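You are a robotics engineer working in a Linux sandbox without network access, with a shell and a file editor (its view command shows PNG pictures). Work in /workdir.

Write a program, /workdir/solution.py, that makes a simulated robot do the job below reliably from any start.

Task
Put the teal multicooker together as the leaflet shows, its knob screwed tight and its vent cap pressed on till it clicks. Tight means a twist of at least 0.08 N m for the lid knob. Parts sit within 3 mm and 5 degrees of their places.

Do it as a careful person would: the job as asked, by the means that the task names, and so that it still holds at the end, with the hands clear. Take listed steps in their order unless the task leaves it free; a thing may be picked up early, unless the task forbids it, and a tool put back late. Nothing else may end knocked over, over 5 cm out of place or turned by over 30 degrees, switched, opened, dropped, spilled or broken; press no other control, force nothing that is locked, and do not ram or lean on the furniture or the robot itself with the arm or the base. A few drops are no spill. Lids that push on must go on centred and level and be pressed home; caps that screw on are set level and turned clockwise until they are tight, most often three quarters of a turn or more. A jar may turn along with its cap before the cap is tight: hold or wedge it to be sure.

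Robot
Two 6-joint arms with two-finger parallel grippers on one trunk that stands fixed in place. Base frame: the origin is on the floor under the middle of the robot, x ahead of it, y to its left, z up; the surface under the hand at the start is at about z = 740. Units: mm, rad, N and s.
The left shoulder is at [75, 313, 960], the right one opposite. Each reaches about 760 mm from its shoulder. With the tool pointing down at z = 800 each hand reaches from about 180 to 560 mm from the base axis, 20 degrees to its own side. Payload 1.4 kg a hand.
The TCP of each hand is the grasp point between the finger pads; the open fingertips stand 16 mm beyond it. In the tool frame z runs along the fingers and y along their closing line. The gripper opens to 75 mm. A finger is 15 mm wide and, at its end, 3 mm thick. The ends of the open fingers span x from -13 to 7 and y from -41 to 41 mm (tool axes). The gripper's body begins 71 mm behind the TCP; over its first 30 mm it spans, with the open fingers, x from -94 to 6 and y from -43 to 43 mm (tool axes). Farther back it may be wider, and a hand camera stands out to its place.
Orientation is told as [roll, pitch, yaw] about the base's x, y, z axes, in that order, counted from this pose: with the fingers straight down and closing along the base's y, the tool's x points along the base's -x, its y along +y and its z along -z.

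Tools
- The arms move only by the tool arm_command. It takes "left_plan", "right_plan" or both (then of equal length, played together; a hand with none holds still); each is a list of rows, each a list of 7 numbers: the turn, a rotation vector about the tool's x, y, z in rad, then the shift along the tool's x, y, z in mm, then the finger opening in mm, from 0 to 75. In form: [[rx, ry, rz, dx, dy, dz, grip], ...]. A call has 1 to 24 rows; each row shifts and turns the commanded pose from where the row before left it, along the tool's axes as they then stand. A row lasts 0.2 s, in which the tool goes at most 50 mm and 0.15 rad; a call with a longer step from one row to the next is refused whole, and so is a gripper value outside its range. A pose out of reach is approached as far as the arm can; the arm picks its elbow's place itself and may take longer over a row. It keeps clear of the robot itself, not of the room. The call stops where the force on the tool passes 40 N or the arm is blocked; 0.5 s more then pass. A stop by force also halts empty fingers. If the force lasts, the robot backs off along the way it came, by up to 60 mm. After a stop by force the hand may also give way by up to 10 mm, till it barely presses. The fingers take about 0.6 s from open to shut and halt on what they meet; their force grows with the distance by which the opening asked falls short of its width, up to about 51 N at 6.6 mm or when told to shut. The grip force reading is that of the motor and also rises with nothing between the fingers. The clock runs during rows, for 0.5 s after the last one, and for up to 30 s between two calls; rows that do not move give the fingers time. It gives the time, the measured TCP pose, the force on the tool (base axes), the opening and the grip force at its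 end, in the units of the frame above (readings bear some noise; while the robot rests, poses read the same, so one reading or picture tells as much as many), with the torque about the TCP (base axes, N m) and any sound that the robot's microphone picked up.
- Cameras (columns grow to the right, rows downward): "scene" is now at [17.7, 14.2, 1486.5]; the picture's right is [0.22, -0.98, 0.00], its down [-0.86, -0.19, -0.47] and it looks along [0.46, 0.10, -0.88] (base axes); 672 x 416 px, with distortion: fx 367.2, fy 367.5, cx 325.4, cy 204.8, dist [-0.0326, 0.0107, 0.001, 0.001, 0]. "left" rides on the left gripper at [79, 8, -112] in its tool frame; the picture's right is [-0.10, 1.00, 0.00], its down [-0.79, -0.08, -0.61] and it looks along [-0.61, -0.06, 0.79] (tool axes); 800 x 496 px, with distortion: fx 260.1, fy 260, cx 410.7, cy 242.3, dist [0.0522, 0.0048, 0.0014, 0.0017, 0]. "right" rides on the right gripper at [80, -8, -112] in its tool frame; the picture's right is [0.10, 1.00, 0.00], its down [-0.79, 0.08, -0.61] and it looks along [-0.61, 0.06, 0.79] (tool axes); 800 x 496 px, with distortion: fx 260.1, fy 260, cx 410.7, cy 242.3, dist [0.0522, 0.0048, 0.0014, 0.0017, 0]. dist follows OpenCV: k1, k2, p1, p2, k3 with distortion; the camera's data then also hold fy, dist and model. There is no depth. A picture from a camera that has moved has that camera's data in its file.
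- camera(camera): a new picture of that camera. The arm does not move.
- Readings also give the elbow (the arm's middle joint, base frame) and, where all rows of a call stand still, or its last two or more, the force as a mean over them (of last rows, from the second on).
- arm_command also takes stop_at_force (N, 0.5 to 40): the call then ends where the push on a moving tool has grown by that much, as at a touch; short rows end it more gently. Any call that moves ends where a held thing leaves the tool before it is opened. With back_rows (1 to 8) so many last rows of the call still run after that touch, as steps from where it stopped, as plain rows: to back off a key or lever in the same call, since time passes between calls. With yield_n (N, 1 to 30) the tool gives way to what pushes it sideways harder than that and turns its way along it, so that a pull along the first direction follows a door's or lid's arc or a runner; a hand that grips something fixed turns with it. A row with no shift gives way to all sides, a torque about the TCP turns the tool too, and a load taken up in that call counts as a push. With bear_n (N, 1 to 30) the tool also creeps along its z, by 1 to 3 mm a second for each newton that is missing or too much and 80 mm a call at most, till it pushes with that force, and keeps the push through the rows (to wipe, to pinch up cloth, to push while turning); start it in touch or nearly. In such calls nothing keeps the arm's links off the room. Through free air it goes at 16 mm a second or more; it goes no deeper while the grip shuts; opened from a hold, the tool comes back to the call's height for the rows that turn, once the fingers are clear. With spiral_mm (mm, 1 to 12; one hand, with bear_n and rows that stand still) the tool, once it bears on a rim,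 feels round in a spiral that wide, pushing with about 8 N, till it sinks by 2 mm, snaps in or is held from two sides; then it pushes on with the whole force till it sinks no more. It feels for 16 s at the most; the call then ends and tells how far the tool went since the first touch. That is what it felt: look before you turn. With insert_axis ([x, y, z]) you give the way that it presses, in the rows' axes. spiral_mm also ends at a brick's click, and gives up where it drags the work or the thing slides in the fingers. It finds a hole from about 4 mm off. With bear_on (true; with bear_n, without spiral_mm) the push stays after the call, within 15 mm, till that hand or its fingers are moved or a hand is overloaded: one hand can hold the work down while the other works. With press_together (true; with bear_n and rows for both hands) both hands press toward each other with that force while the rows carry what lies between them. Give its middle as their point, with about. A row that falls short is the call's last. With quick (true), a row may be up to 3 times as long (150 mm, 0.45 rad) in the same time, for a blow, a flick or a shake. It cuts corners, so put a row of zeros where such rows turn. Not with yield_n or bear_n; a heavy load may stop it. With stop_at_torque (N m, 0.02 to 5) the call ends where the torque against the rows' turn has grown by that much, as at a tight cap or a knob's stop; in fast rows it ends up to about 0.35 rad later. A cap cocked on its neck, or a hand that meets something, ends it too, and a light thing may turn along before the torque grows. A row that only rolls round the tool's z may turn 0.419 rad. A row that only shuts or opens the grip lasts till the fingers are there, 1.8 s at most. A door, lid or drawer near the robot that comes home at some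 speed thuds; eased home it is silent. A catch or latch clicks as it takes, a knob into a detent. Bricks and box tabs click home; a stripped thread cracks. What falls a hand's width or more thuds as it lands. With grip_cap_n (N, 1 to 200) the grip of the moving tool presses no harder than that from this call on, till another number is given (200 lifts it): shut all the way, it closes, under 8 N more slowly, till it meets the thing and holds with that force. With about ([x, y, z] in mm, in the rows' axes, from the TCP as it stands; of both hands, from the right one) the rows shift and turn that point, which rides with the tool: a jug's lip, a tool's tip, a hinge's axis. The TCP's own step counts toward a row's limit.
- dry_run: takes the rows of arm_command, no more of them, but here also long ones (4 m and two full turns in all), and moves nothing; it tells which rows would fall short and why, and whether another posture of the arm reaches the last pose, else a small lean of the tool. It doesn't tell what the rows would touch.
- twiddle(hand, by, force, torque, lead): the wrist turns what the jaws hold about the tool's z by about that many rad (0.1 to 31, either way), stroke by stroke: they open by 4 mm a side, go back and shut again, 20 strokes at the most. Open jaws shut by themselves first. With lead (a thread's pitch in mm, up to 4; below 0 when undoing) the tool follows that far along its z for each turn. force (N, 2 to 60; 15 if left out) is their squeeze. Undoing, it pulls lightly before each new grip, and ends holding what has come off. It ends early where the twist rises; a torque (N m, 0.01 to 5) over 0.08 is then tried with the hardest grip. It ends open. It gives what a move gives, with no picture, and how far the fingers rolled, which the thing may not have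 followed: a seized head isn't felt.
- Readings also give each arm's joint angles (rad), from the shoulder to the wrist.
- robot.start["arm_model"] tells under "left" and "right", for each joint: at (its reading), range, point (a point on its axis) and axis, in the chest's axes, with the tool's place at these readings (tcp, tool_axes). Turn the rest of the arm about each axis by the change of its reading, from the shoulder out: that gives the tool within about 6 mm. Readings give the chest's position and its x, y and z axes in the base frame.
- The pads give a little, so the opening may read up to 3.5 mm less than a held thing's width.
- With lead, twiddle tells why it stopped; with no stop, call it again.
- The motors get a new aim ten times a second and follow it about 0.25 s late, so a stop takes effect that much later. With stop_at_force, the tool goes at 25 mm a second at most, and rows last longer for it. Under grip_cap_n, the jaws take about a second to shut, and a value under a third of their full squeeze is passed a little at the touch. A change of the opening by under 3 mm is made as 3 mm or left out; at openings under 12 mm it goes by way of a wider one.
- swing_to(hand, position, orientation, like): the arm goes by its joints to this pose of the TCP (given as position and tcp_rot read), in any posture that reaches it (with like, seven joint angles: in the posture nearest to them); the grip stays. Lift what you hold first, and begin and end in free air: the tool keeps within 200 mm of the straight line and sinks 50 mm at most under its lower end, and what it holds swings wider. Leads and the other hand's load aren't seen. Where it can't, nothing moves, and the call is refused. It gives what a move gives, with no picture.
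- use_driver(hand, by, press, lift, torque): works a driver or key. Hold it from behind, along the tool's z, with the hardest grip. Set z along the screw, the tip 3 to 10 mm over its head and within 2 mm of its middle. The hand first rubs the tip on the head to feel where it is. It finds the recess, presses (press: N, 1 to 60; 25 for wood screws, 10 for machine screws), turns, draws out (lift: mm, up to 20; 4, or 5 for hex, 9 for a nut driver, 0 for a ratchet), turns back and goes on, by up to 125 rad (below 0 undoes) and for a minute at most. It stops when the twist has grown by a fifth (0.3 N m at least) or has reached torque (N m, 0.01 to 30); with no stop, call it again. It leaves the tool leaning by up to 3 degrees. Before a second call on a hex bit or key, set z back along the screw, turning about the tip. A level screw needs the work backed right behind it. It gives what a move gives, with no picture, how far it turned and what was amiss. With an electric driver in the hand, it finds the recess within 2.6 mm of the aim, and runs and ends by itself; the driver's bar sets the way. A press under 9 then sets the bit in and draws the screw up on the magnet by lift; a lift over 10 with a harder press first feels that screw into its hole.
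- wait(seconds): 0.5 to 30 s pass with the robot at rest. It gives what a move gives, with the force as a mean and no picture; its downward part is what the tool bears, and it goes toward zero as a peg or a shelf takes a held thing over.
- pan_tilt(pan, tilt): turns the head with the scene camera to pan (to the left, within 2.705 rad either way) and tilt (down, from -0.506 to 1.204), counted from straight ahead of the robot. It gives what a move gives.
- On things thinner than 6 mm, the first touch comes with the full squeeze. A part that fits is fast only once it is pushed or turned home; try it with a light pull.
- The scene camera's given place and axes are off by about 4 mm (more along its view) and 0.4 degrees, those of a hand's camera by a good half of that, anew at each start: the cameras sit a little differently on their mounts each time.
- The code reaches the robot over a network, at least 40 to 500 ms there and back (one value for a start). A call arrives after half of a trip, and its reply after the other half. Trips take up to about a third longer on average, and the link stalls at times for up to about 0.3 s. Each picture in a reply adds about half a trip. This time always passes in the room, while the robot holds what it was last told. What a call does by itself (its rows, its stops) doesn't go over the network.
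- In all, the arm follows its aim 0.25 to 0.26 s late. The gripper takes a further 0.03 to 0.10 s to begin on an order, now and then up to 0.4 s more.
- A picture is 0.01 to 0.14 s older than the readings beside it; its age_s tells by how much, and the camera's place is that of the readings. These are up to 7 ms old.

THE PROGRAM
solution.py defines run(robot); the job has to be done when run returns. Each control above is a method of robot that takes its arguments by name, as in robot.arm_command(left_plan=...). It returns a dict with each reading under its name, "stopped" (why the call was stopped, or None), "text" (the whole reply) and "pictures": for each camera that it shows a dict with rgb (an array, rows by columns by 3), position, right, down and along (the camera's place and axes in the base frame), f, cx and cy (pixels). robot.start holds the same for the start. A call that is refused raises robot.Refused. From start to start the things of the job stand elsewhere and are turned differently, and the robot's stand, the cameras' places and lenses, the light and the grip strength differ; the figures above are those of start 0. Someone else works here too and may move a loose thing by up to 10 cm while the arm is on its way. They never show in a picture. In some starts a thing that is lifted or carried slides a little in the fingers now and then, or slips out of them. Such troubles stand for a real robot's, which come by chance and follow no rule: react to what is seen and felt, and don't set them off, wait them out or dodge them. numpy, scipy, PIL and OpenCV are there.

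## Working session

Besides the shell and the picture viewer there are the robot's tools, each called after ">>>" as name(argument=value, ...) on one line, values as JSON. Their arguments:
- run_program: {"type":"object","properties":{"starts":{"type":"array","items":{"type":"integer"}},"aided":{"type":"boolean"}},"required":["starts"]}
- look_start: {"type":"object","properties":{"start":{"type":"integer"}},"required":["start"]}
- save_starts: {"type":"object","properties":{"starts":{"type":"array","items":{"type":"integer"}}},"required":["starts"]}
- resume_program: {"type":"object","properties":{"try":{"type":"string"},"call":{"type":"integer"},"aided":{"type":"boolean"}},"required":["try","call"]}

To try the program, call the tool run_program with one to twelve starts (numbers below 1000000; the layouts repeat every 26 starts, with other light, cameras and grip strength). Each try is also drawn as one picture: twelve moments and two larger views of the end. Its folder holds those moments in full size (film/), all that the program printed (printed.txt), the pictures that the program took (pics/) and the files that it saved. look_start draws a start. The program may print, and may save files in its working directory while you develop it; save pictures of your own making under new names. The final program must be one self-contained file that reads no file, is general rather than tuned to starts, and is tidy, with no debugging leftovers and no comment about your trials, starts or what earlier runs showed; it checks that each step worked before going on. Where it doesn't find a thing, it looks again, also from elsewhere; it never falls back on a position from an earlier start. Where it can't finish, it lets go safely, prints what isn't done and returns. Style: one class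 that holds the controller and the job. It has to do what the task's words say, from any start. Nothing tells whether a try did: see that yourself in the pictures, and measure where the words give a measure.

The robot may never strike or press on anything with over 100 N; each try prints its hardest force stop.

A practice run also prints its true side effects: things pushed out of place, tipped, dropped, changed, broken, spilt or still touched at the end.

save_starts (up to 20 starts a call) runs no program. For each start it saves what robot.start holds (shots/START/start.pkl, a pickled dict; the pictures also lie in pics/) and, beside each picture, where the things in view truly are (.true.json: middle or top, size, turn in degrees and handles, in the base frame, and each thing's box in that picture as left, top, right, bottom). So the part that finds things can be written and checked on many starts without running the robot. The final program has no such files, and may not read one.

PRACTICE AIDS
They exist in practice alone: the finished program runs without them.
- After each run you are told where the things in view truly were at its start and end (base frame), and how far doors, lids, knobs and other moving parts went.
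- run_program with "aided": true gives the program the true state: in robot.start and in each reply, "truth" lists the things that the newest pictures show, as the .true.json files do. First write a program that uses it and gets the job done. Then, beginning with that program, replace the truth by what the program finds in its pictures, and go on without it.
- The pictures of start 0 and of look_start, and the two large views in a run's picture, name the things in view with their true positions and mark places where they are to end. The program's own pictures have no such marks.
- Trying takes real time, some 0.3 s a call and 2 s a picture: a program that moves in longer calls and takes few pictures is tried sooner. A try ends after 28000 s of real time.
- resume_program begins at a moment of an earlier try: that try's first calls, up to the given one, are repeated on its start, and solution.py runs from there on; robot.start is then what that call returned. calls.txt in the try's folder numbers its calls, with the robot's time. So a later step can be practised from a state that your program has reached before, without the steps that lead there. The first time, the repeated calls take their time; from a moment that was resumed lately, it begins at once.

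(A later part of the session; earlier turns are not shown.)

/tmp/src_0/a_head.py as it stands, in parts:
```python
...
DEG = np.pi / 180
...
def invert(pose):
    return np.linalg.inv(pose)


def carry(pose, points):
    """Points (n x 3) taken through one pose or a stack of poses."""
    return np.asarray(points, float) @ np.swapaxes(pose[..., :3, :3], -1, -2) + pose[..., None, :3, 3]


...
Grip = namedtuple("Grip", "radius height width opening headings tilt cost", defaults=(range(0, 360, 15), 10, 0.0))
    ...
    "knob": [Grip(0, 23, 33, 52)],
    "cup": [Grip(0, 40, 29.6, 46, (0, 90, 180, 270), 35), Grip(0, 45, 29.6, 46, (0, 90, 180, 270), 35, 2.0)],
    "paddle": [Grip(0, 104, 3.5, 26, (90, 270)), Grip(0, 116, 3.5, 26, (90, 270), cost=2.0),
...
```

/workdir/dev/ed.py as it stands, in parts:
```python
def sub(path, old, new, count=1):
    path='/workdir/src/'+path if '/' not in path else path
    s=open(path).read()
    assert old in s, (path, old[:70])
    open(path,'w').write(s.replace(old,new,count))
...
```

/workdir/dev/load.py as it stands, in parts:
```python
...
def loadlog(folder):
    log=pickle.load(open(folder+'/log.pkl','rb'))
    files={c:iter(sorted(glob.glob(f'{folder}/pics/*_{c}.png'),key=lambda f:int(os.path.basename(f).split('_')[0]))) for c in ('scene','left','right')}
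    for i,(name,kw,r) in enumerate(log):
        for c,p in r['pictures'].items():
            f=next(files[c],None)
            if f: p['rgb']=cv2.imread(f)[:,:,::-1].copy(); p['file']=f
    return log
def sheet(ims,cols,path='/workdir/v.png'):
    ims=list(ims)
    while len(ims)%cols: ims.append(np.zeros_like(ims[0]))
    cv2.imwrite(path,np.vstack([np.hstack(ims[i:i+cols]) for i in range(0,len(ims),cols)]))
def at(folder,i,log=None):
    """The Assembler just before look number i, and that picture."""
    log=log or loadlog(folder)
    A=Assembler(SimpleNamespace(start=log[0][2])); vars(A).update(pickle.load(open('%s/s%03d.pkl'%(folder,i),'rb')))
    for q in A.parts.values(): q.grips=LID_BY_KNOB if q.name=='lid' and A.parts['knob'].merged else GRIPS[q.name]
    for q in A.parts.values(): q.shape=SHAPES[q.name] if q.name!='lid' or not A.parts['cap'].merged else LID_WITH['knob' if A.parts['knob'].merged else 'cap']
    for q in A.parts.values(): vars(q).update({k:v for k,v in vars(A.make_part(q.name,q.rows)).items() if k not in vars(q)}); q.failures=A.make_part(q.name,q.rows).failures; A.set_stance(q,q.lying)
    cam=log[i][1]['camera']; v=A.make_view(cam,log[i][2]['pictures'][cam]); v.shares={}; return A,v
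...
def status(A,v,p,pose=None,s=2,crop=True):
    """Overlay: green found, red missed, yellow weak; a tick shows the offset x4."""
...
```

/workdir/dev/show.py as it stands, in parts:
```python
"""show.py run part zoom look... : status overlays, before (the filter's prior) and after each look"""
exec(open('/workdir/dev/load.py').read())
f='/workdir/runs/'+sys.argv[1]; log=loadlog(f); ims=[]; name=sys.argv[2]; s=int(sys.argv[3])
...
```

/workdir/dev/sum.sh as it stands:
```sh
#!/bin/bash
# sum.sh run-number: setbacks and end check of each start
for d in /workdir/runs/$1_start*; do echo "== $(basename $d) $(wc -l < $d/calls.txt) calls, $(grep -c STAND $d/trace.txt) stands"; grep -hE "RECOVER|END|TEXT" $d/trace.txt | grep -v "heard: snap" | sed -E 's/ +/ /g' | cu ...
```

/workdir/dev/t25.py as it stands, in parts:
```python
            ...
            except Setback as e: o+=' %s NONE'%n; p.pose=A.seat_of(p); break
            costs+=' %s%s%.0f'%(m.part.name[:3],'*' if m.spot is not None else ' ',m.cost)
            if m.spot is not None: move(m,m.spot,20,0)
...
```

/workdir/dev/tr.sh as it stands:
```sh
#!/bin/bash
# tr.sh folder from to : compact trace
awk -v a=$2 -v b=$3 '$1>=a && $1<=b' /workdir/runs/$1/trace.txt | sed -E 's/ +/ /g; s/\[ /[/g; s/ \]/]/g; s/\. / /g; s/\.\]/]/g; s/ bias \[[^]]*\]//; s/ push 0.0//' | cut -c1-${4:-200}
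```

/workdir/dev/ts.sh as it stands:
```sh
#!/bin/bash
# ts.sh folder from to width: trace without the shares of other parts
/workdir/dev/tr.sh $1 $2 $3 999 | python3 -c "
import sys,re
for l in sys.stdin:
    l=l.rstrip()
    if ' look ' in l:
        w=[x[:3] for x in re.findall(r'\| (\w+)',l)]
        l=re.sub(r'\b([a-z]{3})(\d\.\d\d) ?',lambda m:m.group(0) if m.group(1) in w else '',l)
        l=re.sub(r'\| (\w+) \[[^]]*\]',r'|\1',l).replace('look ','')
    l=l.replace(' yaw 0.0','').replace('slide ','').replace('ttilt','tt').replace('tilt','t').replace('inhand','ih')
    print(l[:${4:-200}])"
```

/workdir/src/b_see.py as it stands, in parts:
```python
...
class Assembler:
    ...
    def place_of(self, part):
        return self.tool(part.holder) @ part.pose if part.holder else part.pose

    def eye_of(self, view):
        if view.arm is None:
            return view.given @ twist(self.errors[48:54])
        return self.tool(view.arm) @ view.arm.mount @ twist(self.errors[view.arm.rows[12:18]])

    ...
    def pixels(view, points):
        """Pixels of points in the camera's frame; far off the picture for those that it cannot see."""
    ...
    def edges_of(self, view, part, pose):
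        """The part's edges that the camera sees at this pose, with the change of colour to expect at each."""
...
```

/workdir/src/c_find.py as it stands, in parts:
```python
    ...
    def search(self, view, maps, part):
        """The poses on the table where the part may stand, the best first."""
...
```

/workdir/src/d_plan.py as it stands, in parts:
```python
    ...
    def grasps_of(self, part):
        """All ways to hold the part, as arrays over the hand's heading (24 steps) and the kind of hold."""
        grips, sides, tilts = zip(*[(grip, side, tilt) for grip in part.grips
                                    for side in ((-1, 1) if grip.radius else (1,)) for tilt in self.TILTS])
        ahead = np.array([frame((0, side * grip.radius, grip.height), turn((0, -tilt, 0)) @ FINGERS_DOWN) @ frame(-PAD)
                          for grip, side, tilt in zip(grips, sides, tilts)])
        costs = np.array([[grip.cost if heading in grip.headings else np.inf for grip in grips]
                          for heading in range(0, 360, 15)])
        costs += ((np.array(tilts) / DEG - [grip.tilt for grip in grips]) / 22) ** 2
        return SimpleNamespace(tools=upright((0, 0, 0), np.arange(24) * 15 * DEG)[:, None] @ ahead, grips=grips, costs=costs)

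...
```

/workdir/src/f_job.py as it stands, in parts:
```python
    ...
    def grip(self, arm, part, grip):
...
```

```bash
cd /workdir; dev/sum.sh 027; python3 dev/events.py runs/027_*; grep -nE "TAKE|INSERT|STAND|SETDOWN|RECOVER|FORGET|CENTRED" runs/027_start13/trace.txt | cut -d: -f2- | grep -v "TAKE knob" | cut -c1-120
```

```text
== 027_start13 696 calls, 3 stands
131 RECOVER Setback: the basket isn't where it was.
622 RECOVER Setback: the cup didn't go in.
696 END pot[1.1 +0] rac[2.2 +1] bas[1.7 +0] lid[1.3 +0 y+0] cap[1.5 +0] kno[1.3 +0] cup[0.9 +0 y+1] pad[1.4 +0 y-2]
== 027_start16 520 calls, 1 stands
520 END pot[1.1 +0] rac[2.1 +1] bas[1.1 +0] lid[1.8 +0 y+0] cap[1.9 +0] kno[1.8 +0] cup[1.1 +0 y+0] pad[0.5 +0 y-2]
027_start13 129-130:basket[-50 -69   0] 20:pot[ 2 -2 -2  0  1  0] 76:rack[0 0 0 1 0 2] 533:cup[-3 -2  1  1 -2  1] 614:cup[-2  0  2  0 -2  0]
027_start16 96:rack[ 2  0 -2  0  4  0]
  5 TAKE pot left cost 1.9 heading 30 kind 0 tilt 8 spot None yaw 255 t 42
 15 INSERT pot
 61 TAKE rack right cost 3.3 heading 15 kind 0 tilt 32 spot None yaw 15 t 51
 74 STAND rack
 76 SETDOWN rack [295. -35.]
 88 TAKE rack left cost 0.7 heading 225 kind 0 tilt 24 spot None yaw 90 t 54
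103 INSERT rack
126 CENTRED rack True [0.  0.3] true [-1.1  1.7] [-0.1  0.7]
127 TAKE basket left cost 1.2 heading 330 kind 0 tilt 16 spot None yaw 330 t 58
131 FORGET basket
131 RECOVER Setback: the basket isn't where it was.
134 TAKE basket left cost 1.5 heading 30 kind 1 tilt 0 spot None yaw 345 t 60
147 INSERT basket
172 TAKE lid left cost 1.6 heading 300 kind 0 tilt 32 spot None yaw 0 t 65
179 TAKE lid right cost 9.3 heading 120 kind 0 tilt 8 spot [ 365. -175.] yaw 315 t 67
191 STAND lid
194 SETDOWN lid [ 365. -175.]
206 TAKE lid left cost 1.4 heading 330 kind 0 tilt 32 spot None yaw 0 t 69
222 INSERT lid
242 TAKE cap right cost 5.3 heading 0 kind 0 tilt 46 spot None yaw 30 t 74
253 INSERT cap
277 TAKE cap left cost 4.3 heading 315 kind 0 tilt 8 spot None yaw 0 t 77
310 INSERT knob
485 CENTRED lid False [-3.1  1.6] true [-3.1  1.7] [-0.1  0.7]
485 TAKE lid left cost 10.4 heading 330 kind 0 tilt 16 spot None yaw 45 t 102
502 CENTRED lid True [ 0.3 -0.7] true [ 0.9 -0.3] [-0.1  0.7]
504 TAKE cup left cost 10.2 heading 270 kind 0 tilt -16 spot None yaw 270 t 104
519 INSERT cup
612 STAND cup
614 SETDOWN cup [365. -35.]
622 RECOVER Setback: the cup didn't go in.
626 TAKE cup right cost 4.2 heading 90 kind 0 tilt 40 spot None yaw 270 t 115
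638 INSERT cup
661 TAKE paddle left cost 2.0 heading 270 kind 0 tilt 24 spot None yaw 0 t 124
672 INSERT paddle
695 CENTRED lid True [ 0.2 -1.6] true [-0.1 -1.3] [-1.1 -0.3]
```

```bash
cd /workdir; dev/ts.sh 027_start13 504 548 210
```

```text
504 scene 
504 TAKE cup left cost 10.2 heading 270 kind 0 t -16 spot None yaw 270 t 104
505 travel left [-47.5 42.9 196.3 91.5 133.5 -99.9]
506 left cup0.83 |cup ERR [0.7 2.9 0] tt 0 dyaw 0
507 l miss [-2.2 0.6 0.8]
508 l miss [-2.5 -0.2 -0]
509 l miss [-1.9 0.1 -1.4]
510 left cup0.82 |cup ERR [1 2.4 0] tt 0 dyaw -0
511 l miss [1.4 0.8 0.8]
512 left cup0.86 |cup ERR [1.1 2.2 0] tt 0 dyaw 0
513 l miss [1.3 0.6 0.3]
514 l miss [0.3 0.5 -0.3]
515 fingers 0 29.1
516 left cup0.77 |cup ih [-12.5 0.6 45.9] [0.1 0 -0.4] ERR [1.1 2.4 0.3] tt 0 dyaw 0
517 l miss [-2.4 -1.5 -5.3]
518 l miss [-1.7 -0.5 -2.7]
519 left cup0.78 |cup ih [-12.5 0.5 45.8] [0.1 0.1 -0.3] ERR [0.9 2.5 1] tt 0 dyaw 0
519 INSERT cup
521 travel left [89.7 23.7 209.5 71.6 131.4 -193.9]
522 left coo0.77 cup0.75 |cup off [-12.7 -6.9 50.6] t 0.7 yaw 0.5 ih [-12.8 0.5 46.3] [0.2 0.1 -0.5] ERR [2.9 0.5 0.3] tt 1 dyaw 0 |cooker ERR [3.3 1.7 2.4] tt 0 dyaw -0
523 l miss [2.8 -1.3 2.9] off [2.8 -1.3 36.2] t 0.5 yaw -0.0
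524 l miss [0.8 1.3 0.2] off [0.8 1.3 33.5] t 0.3 yaw 0.1
525 left coo0.69 cup0.72 |cup off [0.3 3.3 33.1] t 0.3 yaw 0.2 ih [-12.9 0.5 46.5] [0.1 0 -0.5] ERR [3.1 1.5 -0.2] tt 0 dyaw 0 |cooker ERR [3.3 1.8 2.4] tt 0 dyaw -0
526 l miss [0.5 -0.5 2.3] off [0.5 -0.5 32.4] t 0.3 yaw -0.0
527 l miss [0.8 0.4 -0.1] off [0.8 0.4 28.2] t 0.1
528 l miss [-0 -0 -0.6] off [-0 -0 27.2] t 0.1
529 l miss [1 -0.7 5.3] off [1 -0.7 23.6] t 0.1
530 l miss [0.5 -0.9 5.1] push -2.0 off [0.5 -0.9 23.4] t 0.4 yaw 0.1
531 l miss [-2.1 2.7 -5.7] off [-2.1 2.7 27.6] t 0.5 yaw -0.0
532 l miss [-0.8 1.3 -2.3] off [-0.8 1.3 31] t 0.5 yaw -0.0
533 left coo0.65 cup0.81 |cup off [-4.2 3.1 29.5] t 3.2 yaw -0.3 ih [-15.8 -1.2 47.3] [1.4 -2.3 0.3] ERR [0.9 0.3 -1.8] tt 0 dyaw 0 |cooker ERR [3.3 1.8 2.4] tt 0 dyaw -0
534 l miss [0.3 -0.8 0.5] off [0.3 -0.8 28.8] t 0.8 yaw -0.1
535 l miss [-1 -1.6 0.9] off [-1 -1.6 28.7] t 0.3 yaw -0.4
536 l miss [-0.7 -0.1 -0.2] off [-0.7 -0.1 27.6] t 0.3 yaw -0.1
537 l miss [0.4 -2.2 4.7] off [0.4 -2.2 23] t 0.8 yaw -0.0
538 l miss [0.8 -1.2 4.5] push -2.0 off [0.8 -1.2 22.8] t 0.7
539 l miss [-0.1 0.7 -1.8] off [0 0 31.5] t 0.1
540 left coo0.70 cup0.83 |cup off [-0.3 2.9 31.5] t 0.3 yaw 0.3 ih [-15.7 -1.3 47.4] [1.5 -2.2 0.3] ERR [1.4 1.2 -1.7] tt 3 dyaw 0 |cooker ERR [3.2 1.7 2.4] tt 0 dyaw -0
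541 l miss [1 -0.1 2.8] off [1.1 -0.8 31.3] t 0.3 yaw 0.1
542 l miss [1.3 -0.9 2.4] off [1.4 -1.6 30.7] t 0.6
543 l miss [0.6 -0.4 1.6] off [0.6 -1.1 29.4] t 0.3 yaw 0.2
544 l miss [0.8 0.3 1] off [0.8 -0.4 28.8] t 0.3 yaw 0.2
545 l miss [-0.8 -0.4 -0.8] off [-0.7 -1.1 27] t 0.0 yaw 0.1
546 l miss [-0.8 -0.2 -0.8] off [-0.8 -0.9 27] t 0.1 yaw 0.1
547 l miss [0.5 -0.4 -0.7] off [0.6 -1.1 27.1] t 0.1 yaw -0.4
548 l miss [1 -0.7 4.2] off [1.1 -1.4 22.5] t 0.2 yaw -0.4
```

```bash
cd /workdir; dev/ts.sh 027_start13 548 612 170 | grep -E "left|push"; python3 - <<'E'
import cv2,numpy as np
ims=[cv2.imread('/workdir/runs/027_start13/o%03d.jpg'%i)[250:900,400:1200] for i in (525,533)]
cv2.imwrite('/workdir/v.png',np.hstack(ims))
E
```

```text
549 l miss [0.8 -0.8 3.9] push -2.0 off [0.8 -1.5 22.2] t 0.4 yaw -0.2
551 l miss [1.1 0.1 25.3] push -2.5 off [1.2 -0.6 20.3] t 2.1 yaw -0.6
552 l miss [1.3 0.8 1.8] push -0.0 off [2.5 0.3 22.1] t 3.0 yaw -0.9
553 left coo0.88 cup0.77 |cup off [1.9 1.8 22.2] t 3.1 yaw -0.9 ih [-15.7 -1.3 47.4] [1.5 -2.2 0.3] ERR [1.6 1.4 -2.1] tt 6 dyaw -0 |cooker ERR [3.3 0.8 2.4] tt 0 dyaw -0
556 left coo0.73 cup0.82 |cup off [-0.2 2.4 32.2] t 0.4 yaw 0.1 ih [-15.7 -1.3 47.4] [1.5 -2.1 0.3] ERR [1.7 1.7 -2.1] tt 3 dyaw -0 |cooker ERR [3.3 0.8 2.4] tt 0 dyaw -0
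564 l miss [1.5 -1.9 4.3] push -2.0 off [2.1 -1.1 22.6] t 0.5 yaw -0.2
566 l miss [2.1 -0.8 25.2] push -2.5 off [2.7 -0 20.2] t 2.3 yaw -0.9
567 l miss [0.9 0.7 2.4] push -0.0 off [3.6 0.7 22.6] t 2.8 yaw -1.0
568 left coo0.96 cup0.75 |cup off [3.5 2.3 22.5] t 2.8 yaw -0.9 ih [-15.7 -1.3 47.4] [1.5 -2.1 0.3] ERR [1.3 1.1 -1.8] tt 5 dyaw 0 |cooker ERR [3.4 0.8 2.4] tt 0 dyaw -0
571 left coo0.48 cup0.83 |cup off [-1.2 3 32.3] t 0.3 ih [-15.8 -1.2 47.4] [1.5 -2.2 0.3] ERR [1.7 1.3 -1.9] tt 3 dyaw -0 |cooker ERR [3.4 0.8 2.4] tt 0 dyaw -0
581 l miss [2.2 -2.5 4.5] push -2.0 off [1 -2.7 22.8] t 0.6 yaw -0.2
583 left coo0.89 cup0.81 |cup off [1.6 1.1 31] t 0.4 yaw 0.1 ih [-15.8 -1.3 47.4] [1.5 -2.3 0.3] ERR [1.5 1.4 -2.2] tt 3 dyaw 0 |cooker ERR [3.4 0.8 2.4] tt 0 dyaw -0
587 l miss [0.9 -2.7 4.4] push -2.0 off [2.1 -3.5 22.7] t 0.8 yaw -0.1
589 left coo0.54 cup0.81 |cup off [-2.3 5 31.6] t 0.4 yaw 0.1 ih [-15.9 -1.3 47.4] [1.6 -2.3 0.3] ERR [1.7 1.3 -1.7] tt 3 dyaw -0 |cooker ERR [3.4 0.8 2.4] tt 0 dyaw -0
596 l miss [0.8 -1 4.3] push -2.0 off [0.4 0.5 22.6] t 0.1
598 l miss [1.6 -0.5 25.1] push -2.5 off [1.2 1 20.1] t 2.4 yaw -0.3
599 l miss [1 0.2 2.1] push -0.0 off [2.2 1.2 22.2] t 2.9 yaw -0.4
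600 left coo0.83 cup0.80 |cup off [1.8 2.8 22.1] t 3.0 yaw -0.4 ih [-15.9 -1.3 47.5] [1.6 -2.3 0.3] ERR [1.6 1.5 -2.2] tt 6 dyaw 1 |cooker ERR [2.4 0.9 2.4] tt 0 dyaw -0
602 left coo0.55 cup0.82 |cup off [-2.2 0.3 30.9] t 0.5 yaw -0.1 ih [-16 -1.3 47.4] [1.5 -2.4 0.3] ERR [0.9 1.5 -2.3] tt 3 dyaw -0 |cooker ERR [2.4 0.9 2.4] tt 0 dyaw -0
607 l miss [-0 -0.2 3.2] push -2.0 off [-0.8 -1.7 21.5] t 0.2 yaw -0.1
609 l miss [-0.6 -0.1 24.9] push -2.5 off [-1.4 -1.6 19.9] t 1.0 yaw -0.2
610 l miss [1.2 0.3 2.2] push -0.0 off [-0.2 -1.3 22.1] t 1.7 yaw -0.3
611 left coo0.54 cup0.76 |cup off [-1.1 0.9 21.7] t 1.7 yaw -0.2 ih [-15.9 -1.3 47.4] [1.6 -2.4 0.3] ERR [1.2 1.9 -2.5] tt 5 dyaw -0 |cooker ERR [2.4 0.9 2.4] tt 0 dyaw -
```

View /workdir/v.png

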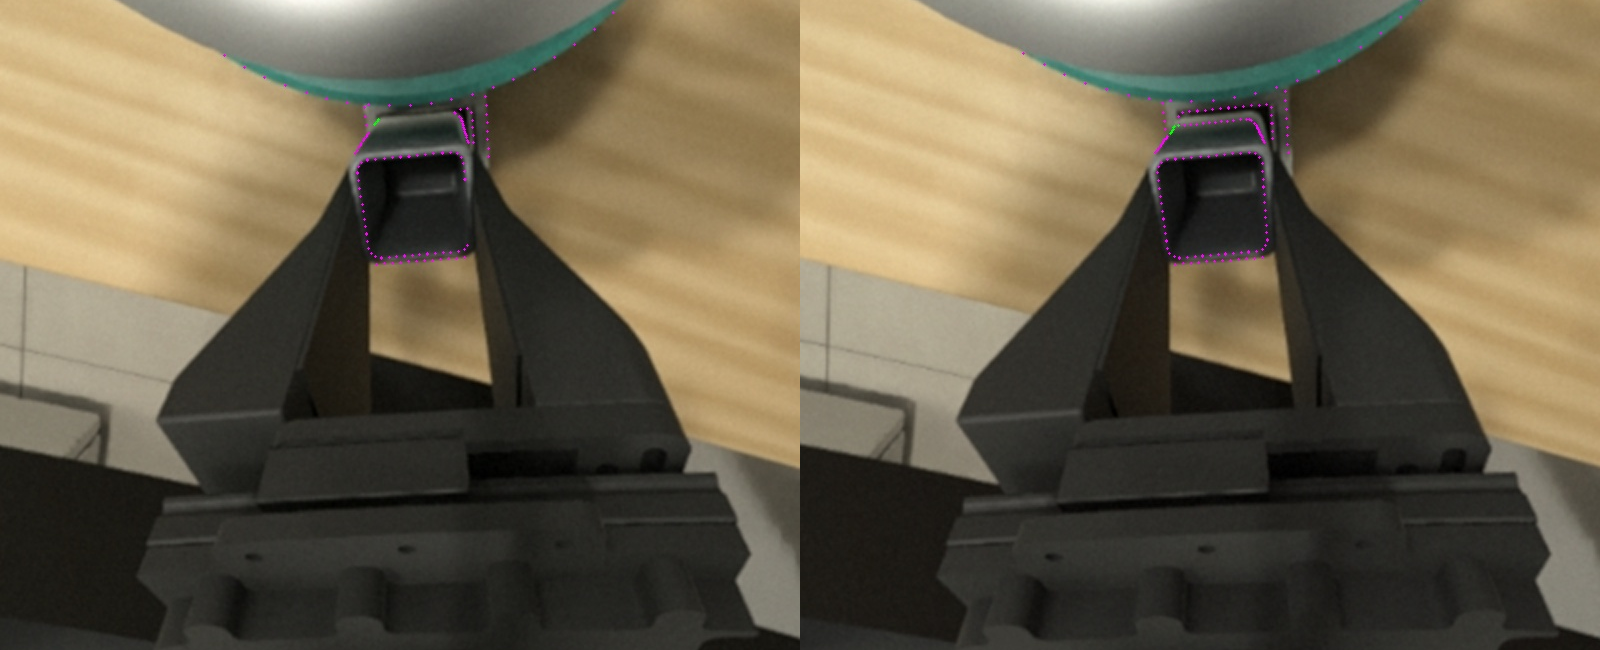

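```bash
cd /workdir; cat dev/show.py; cat > /tmp/c1.py <<'E'
exec(open('/workdir/dev/load.py').read())
f='/workdir/runs/027_start13'; log=loadlog(f); ims=[]
for i in (512,519,525,632,638,640):
    while not os.path.exists('%s/s%03d.pkl'%(f,i)): i+=1
    A,v=at(f,i,log); p=A.parts['cup']; e=A.edges_of(v,p,A.place_of(p)); px=A.pixels(v,carry(invert(A.eye_of(v))@A.place_of(p),e.points))
    c=((px.min(0)+px.max(0))/2).astype(int); s=4
    raw=cv2.resize(np.clip(v.rgb[:,:,::-1]*1.1,0,255).astype(np.uint8),None,fx=s,fy=s,interpolation=cv2.INTER_CUBIC)
    im=status(A,v,p,s=s,crop=False); w=np.s_[c[1]*s-240:c[1]*s+240,c[0]*s-200:c[0]*s+200]
    ims.append(im[w])
sheet(ims,3)
E
python3 /tmp/c1.py
```

```text
"""show.py run part zoom look... : status overlays, before (the filter's prior) and after each look"""
exec(open('/workdir/dev/load.py').read())
f='/workdir/runs/'+sys.argv[1]; log=loadlog(f); ims=[]; name=sys.argv[2]; s=int(sys.argv[3])
for i in map(int,sys.argv[4:]):
    A,v=at(f,i,log); p=A.parts[name]; P0=A.place_of(p)
    sh=A.measure_all(v,[name]); print(i,'share',sh[name] and round(sh[name],2),'change',twist_of(invert(P0)@A.place_of(p))*[1,1,1,57,57,57])
    ims.append(cv2.resize(status(A,v,p,None,s),None,fx=.6,fy=.6,interpolation=cv2.INTER_AREA))
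sheet(ims,min(3,len(ims)))
```

View /workdir/v.png

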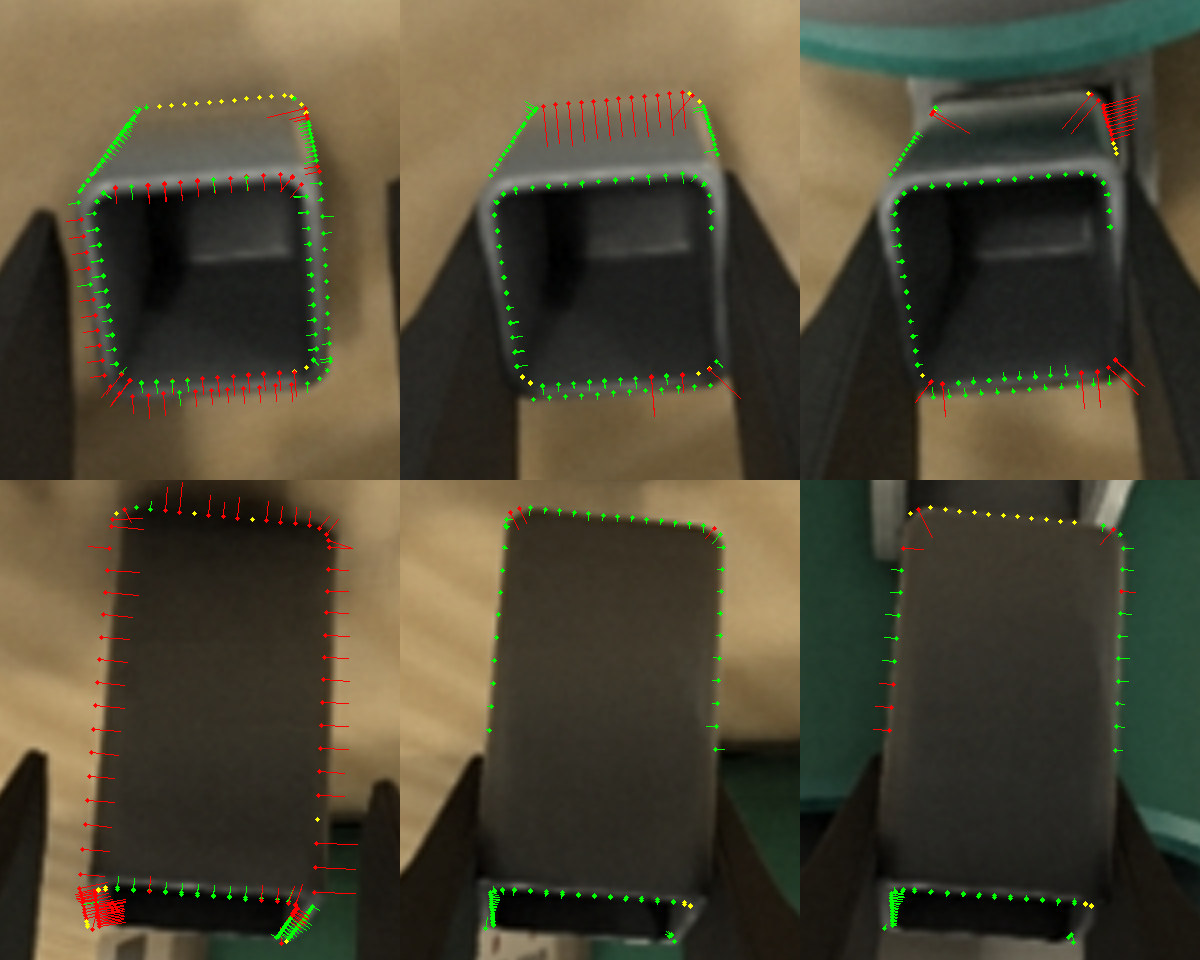

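```bash
cd /workdir; cat > dev/ins.py <<'E'
"""ins.py folders: for each insertion the hand's tilt and the number of calls it took"""
import sys,re,collections
S=collections.defaultdict(list)
for f in sys.argv[1:]:
    cur=None; tilt={}
    for l in open(f+'/trace.txt'):
        n=int(l.split()[0])
        m=re.search(r'TAKE (\w+) (\w).* kind (\d) tilt (\S+)',l)
        if cur and (m or 'LETGO' in l or 'STAND' in l or 'RECOVER' in l):
            S[cur[0]].append((cur[1],n-cur[2],'' if 'LETGO' in l else '!',f.split('/')[-1].replace('_start','/'))); cur=None
        if m: tilt[m[1]]=int(m[4])
        m=re.search(r'INSERT (\w+)',l)
        if m: cur=(m[1],tilt[m[1]],n)
for k,v in S.items():
    print(k,len(v),' '.join('%d:%d%s'%x[:3]+('(%s)'%x[3] if x[1]>32 or x[2] else '') for x in sorted(v)))
E
python3 dev/ins.py runs/023_* runs/024_* runs/027_*
```

```text
pot 16 8:15 8:15 8:16 8:16 8:16 8:17 8:18 8:18 8:19 8:20 8:20 8:20 8:40(027/13) 16:19 24:16 24:17
rack 16 24:15 24:15 24:16 24:16 24:17 24:18 24:18 24:18 24:22 24:22 24:23 24:26 32:18 32:22 40:17 46:15
basket 16 0:19 8:12 8:13 8:13 8:16 8:19 16:12 16:12 16:13 16:13 16:13 16:14 16:15 16:15 16:18 16:19
lid 15 8:14 8:15 16:13 16:13 16:15 16:15 16:15 16:17 16:18 24:14 24:17 32:13 32:14 32:15 32:18
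cap 15 0:18 16:13 16:13 24:11 24:13 24:13 24:14 24:14 24:18 32:12 32:12 32:13 32:16 32:22 46:19
knob 15 16:11 16:13 16:28 24:12 24:12 24:13 24:13 24:13 24:15 32:10 32:12 32:12 32:15 32:16 46:12
cup 18 -16:93!(027/13) -8:15 -8:19!(024/15) -8:19!(024/15) -8:21 32:16 32:42(024/18) 40:13 40:13 40:14 40:15 40:15 40:15 40:16 40:17 40:18 40:53(027/16) 46:13
paddle 14 8:28 16:13 16:14 16:15 16:17 16:18 16:19 16:26 16:30 24:15 24:17 24:20 40:15 40:15
```

```bash
cd /workdir; dev/ts.sh 027_start13 15 56 190 | grep -E "left|push -|LETGO"; n=$(grep "INSERT cup" runs/027_start16/trace.txt | awk '{print $1}'); dev/ts.sh 027_start16 $n $((n+55)) 190 | cut -c1-190 | sed -E 's/ t [0-9.]+( yaw [-0-9.]+)?//'
```

```text
 15 left pot0.71 |pot ih [9.3 65.4 85.1] [-0.9 0 0.1] ERR [1.7 4.8 -0.8] tt 1
 17 travel left [57.1 51.3 127.9 123 163.5 -41.3]
 18 left coo0.82 pot0.63 |pot off [2.2 1.3 88.1] t 0.5 ih [9 65.5 85.2] [-0.8 0.1 -0.1] ERR [1.7 4.5 1.1] tt 0 |cooker ERR [0.8 3 2.4] tt 0 dyaw -0
 20 left coo0.84 pot0.73 |pot off [-4.2 -0.6 73.8] t 1.0 ih [11 63 83] [-0.6 1.1 -0.2] ERR [-0.8 4.5 2.8] tt 0 |cooker ERR [0.9 3.2 2.4] tt 0 dyaw -0
 32 l miss [-2.2 -1.3 7.7] push -2.5 off [-2.2 -1.3 2.7] t 0.3
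 33 l miss [0.8 0.6 1.2] push -0.0 off [-1.4 -0.6 3.9] t 0.3
 34 left coo0.77 pot0.81 |pot off [-1.7 -0.5 3.1] t 0.2 ih [11.1 63.7 82.7] [-0.9 1.1 -0.1] ERR [-1 4.5 2.1] tt 1 |cooker ERR [0.8 3.6 2.4] tt 0 dyaw -0
 37 left coo0.83 pot0.59 |pot off [0.7 -1.3 73.1] t 0.4 ih [10.6 64 83.3] [-0.9 1.1 -0.2] ERR [0.2 4.8 2.1] tt 1 |cooker ERR [0.7 4.6 2.4] tt 0 dyaw -0
 53 l miss [-1.9 -2.4 6.8] push -2.5 off [-1.9 -2.4 1.8] t 0.4
 54 l miss [0.6 0.6 0.6] push -0.0 off [-1.4 -1.8 2.4] t 0.2
 55 left coo0.75 pot0.84 |pot off [-1.7 -0.2 2] t 0.3 ih [11.1 64.5 83.2] [-1 1.3 -0.1] ERR [-0.8 3.8 1] tt 0 |cooker ERR [0.7 4.8 2.4] tt 0 dyaw -0
 55 LETGO
418 left cup0.91 |cup ih [26 -0.4 40] [-1 0.3 0] ERR [-1 -0.2 1.1] tt 0 dyaw 1
418 INSERT cup
420 travel left [4.7 26.7 203.1 78.6 235.5 -152.7]
421 left coo0.70 cup0.73 |cup off [3.8 14.1 49.4] ih [26.1 -0.4 40.1] [-1.2 0.4 -0.2] ERR [-4.5 -4.5 0.1] tt 1 dyaw 1 |cooker ERR [-4.8 -1.4 2.4] tt 0 dyaw -0
422 l miss [0.1 1.5 1.3] off [0.1 1.5 34.6]
423 left coo0.70 cup0.73 |cup off [1.6 0.6 34.5] ih [26.1 -0.5 40.1] [-1.3 0.4 -0.2] ERR [-4.3 -4.9 0.3] tt 1 dyaw 1 |cooker ERR [-4.9 -1.4 2.4] tt 0 dyaw -0
424 l miss [-0.5 -0.2 0.1] off [-0.5 -0.2 31.6]
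425 l miss [0.9 -0.5 0.4] off [0.9 -0.5 28.9]
426 l miss [-1.2 0.3 -1.6] off [-1.2 0.3 26.7]
427 l miss [-0.1 -0.4 -1.4] off [-0.1 -0.4 26.4]
428 l miss [1.8 0.1 6.9] off [1.8 0.1 25.2]
429 l miss [1.8 0.7 6.3] push -2.0 off [1.8 0.7 24.6]
430 l miss [-1.6 0.6 -3.1] off [-1.6 0.6 30.2]
431 l miss [0.3 -0.6 0.5] off [0.3 -0.6 33.8]
432 left coo0.72 cup0.72 |cup off [1.8 -1.6 33.7] ih [26.1 -0.5 40.1] [-1.2 0.4 -0.2] ERR [-4 -3.9 0.5] tt 1 dyaw 1 |cooker ERR [-4.8 -1.4 2.4] tt 0 dyaw -0
433 l miss [1.3 -0.9 2.1] off [1.3 -0.9 32.8]
434 l miss [1.5 0.3 2.6] off [1.5 0.3 30.9]
435 l miss [0.3 0.4 -0.2] off [0.3 0.4 27.6]
436 l miss [2.5 -0.5 6.6] off [2.5 -0.5 24.9]
437 l miss [2.5 -0.4 6.4] push -2.0 off [2.5 -0.4 24.7]
438 l miss [-3.8 -0.1 -5.1] off [-3.7 -0.8 28.2]
439 l miss [-0.3 -0.4 -0.7] off [-0.3 -1.1 32.6]
440 left coo0.70 cup0.69 |cup off [0.9 -2.5 32.5] ih [26.1 -0.6 40.1] [-1.2 0.4 -0.2] ERR [-4.8 -4 0.3] tt 1 dyaw 1 |cooker ERR [-4.8 -1.5 2.4] tt 0 dyaw -0
441 l miss [0.7 -0.2 2.7] off [0.8 -0.9 32.2]
442 l miss [1.3 0 2.6] off [1.4 -0.7 30.9]
443 l miss [-0.7 0.2 -0.3] off [-0.6 -0.5 27.5]
444 l miss [-0.7 0.2 -0.2] off [-0.6 -0.5 27.6]
445 l miss [0.6 -0 -0.3] off [0.6 -0.7 27.5]
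446 l miss [2.6 -0.4 6.6] off [2.7 -1.1 24.9]
447 l miss [2.2 -1.1 6.3] push -2.0 off [2.2 -1.8 24.6]
448 l miss [-2 -1.1 -2.1] off [-1.4 -0.3 31.2]
449 l miss [-0.8 0.2 -1] off [-0.2 1 32.3]
450 left coo0.71 cup0.70 |cup off [1.4 -0.2 32.3] ih [26.1 -0.6 40.1] [-1.2 0.4 -0.2] ERR [-4.3 -3.6 0.1] tt 0 dyaw 1 |cooker ERR [-4.7 -1.4 2.4] tt 0 dyaw -0
451 l miss [0.5 0.2 2.9] off [1.1 1 32.2]
452 l miss [1.5 0.1 1.2] off [2.1 0.9 29.5]
453 l miss [1.2 0.7 0.8] off [1.8 1.5 28.6]
454 l miss [0.9 -0.2 0.8] off [1.5 0.6 28.6]
455 l miss [0.6 0.6 -0.2] off [1.2 1.4 27.6]
456 l miss [0.1 0.1 -0.5] off [0.7 0.9 27.3]
457 l miss [2 -0.7 6.4] off [2.6 0.1 24.7]
458 l miss [2.1 -0.3 6.2] push -2.0 off [2.7 0.5 24.5]
459 l miss [-3.2 -0.3 -4.4] off [-4.4 -0.5 28.9]
460 l miss [-0.7 -0.3 -2.3] off [-1.9 -0.5 31]
461 left coo0.71 cup0.70 |cup off [-0.2 -1.3 30.9] ih [26.1 -0.6 40.1] [-1.2 0.4 -0.2] ERR [-4.7 -4.7 0.7] tt 1 dyaw 1 |cooker ERR [-4.6 -1.4 2.4] tt 0 dyaw -0
462 l miss [1.1 -0.5 2.9] off [-0.1 -0.7 31.2]
463 l miss [3.2 0.4 3.3] off [2 0.2 31.1]
464 l miss [-1.1 0.5 -0.7] off [-2.3 0.3 27.1]
465 l miss [-0.8 0.5 -0.1] off [-2 0.3 27.7]
466 l miss [-0.3 0 0] off [-1.5 -0.2 27.8]
467 l miss [0.1 -0.3 1.2] off [-1.1 -0.5 19.5]
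468 l miss [0.1 -0.2 1.7] off [-1.1 -0.4 6.2]
469 l miss [-0.7 -1.3 5.2] off [-1.9 -1.5 0.2]
470 l miss [0.3 -0.2 0.5] push -0.0 off [-1.6 -1.7 0.7]
471 left coo0.74 cup0.90 |cup off [-0 -2.2 0.3] ih [26 -0.6 40.1] [-1.2 0.4 -0.2] ERR [-4.5 -4.6 0] tt 1 dyaw 1 |cooker ERR [-4.7 -1.5 2.4] tt 0 dyaw -0
471 LETGO
472 fingers 42.1 42.0
```

```bash
cd /workdir; python3 - <<'E'
exec(open('/workdir/dev/ed.py').read())
sub('d_plan.py','''        costs += ((np.array(tilts) / DEG - [grip.tilt for grip in grips]) / 22) ** 2
''','''        askew = (np.array(tilts) / DEG - [grip.tilt for grip in grips]) / 22
        costs += askew ** 2 + askew ** 4 / 4
''')
sub('a_head.py','(0, 90, 180, 270), 35), Grip(0, 45, 29.6, 46, (0, 90, 180, 270), 35, 2.0)]','(0, 90, 180, 270), 38), Grip(0, 45, 29.6, 46, (0, 90, 180, 270), 38, 2.0)]')
E
sed -i "s/costs+=' %s%s%.0f'%(m.part.name\[:3\],'\*' if m.spot is not None else ' ',m.cost)/costs+=' %s%s%.0f\/%.0f'%(m.part.name[:3],'*' if m.spot is not None else ' ',m.cost,A.TILTS[m.grasp[1]%len(A.TILTS)]\/DEG)/" dev/t25.py
(python3 dev/t25.py 13 0 2 3 4 5 6 > /tmp/a.txt 2>&1 &  python3 dev/t25.py 8 10 15 17 18 20 > /tmp/b.txt 2>&1; wait); cat /tmp/a.txt /tmp/b.txt; ./mk.sh dev/rec.py dev/dbg.py dev/p10.py
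```

```text
13  pot 2/8 rac 3/32 bas 1/16 lid*9/8 lid 2/24 cap 7/46 kno 1/16 cup 13/32 pad 2/24 | 
0  pot 2/8 rac 4/32 bas 1/16 lid 3/32 cap 7/46 kno 1/16 cup 4/40 pad 1/16 | 
2  pot 2/8 rac 3/32 bas 1/16 lid 2/24 cap 3/32 kno 2/32 cup*10/40 cup 3/40 pad 2/0 | 
3  pot 2/8 rac 2/32 bas 2/24 lid 3/24 cap 4/32 kno 2/32 cup*10/40 cup 2/40 pad 1/24 | 
4  pot 2/8 rac 1/24 bas 1/16 lid 4/-8 cap 2/24 kno 2/32 cup 3/40 pad 3/24 | 
5  pot 2/8 rac 1/24 bas 1/8 lid 1/16 cap 2/24 kno 1/16 cup*11/32 cup 3/40 pad 2/8 | 
6  pot 2/8 rac 1/24 bas 1/16 lid 1/24 cap 2/24 kno 2/32 cup 2/40 pad 25/60 | 
time mean 0.13 max 1.06; length mean 6.1 max 12.5; mid gap p5 23 min 18
8  pot 2/8 rac 2/32 bas 1/16 lid 1/24 cap 2/24 kno 2/32 cup 3/40 pad 3/16 | 
10  pot 2/16 rac 3/32 bas 1/16 lid 1/24 cap 4/32 kno 4/40 cup 5/51 pad 6/24 | 
15  pot 2/8 rac 2/24 bas 1/16 lid 4/32 cap 3/32 kno 3/32 cup 3/40 pad 2/24 | 
17  pot 2/8 rac 1/24 bas 1/16 lid 0/16 cap 1/16 kno 1/16 cup 7/32 pad 1/8 | 
18  pot 2/16 rac 1/24 bas 1/16 lid 2/8 cap 5/32 kno 0/16 cup 11/32 pad 3/16 | 
20  pot 2/8 rac 1/24 bas 1/16 lid 4/-8 cap 2/24 kno 2/32 cup 4/40 pad 1/8 | 
time mean 0.15 max 1.11; length mean 6.1 max 12.4; mid gap p5 23 min 18
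2044 solution.py
```

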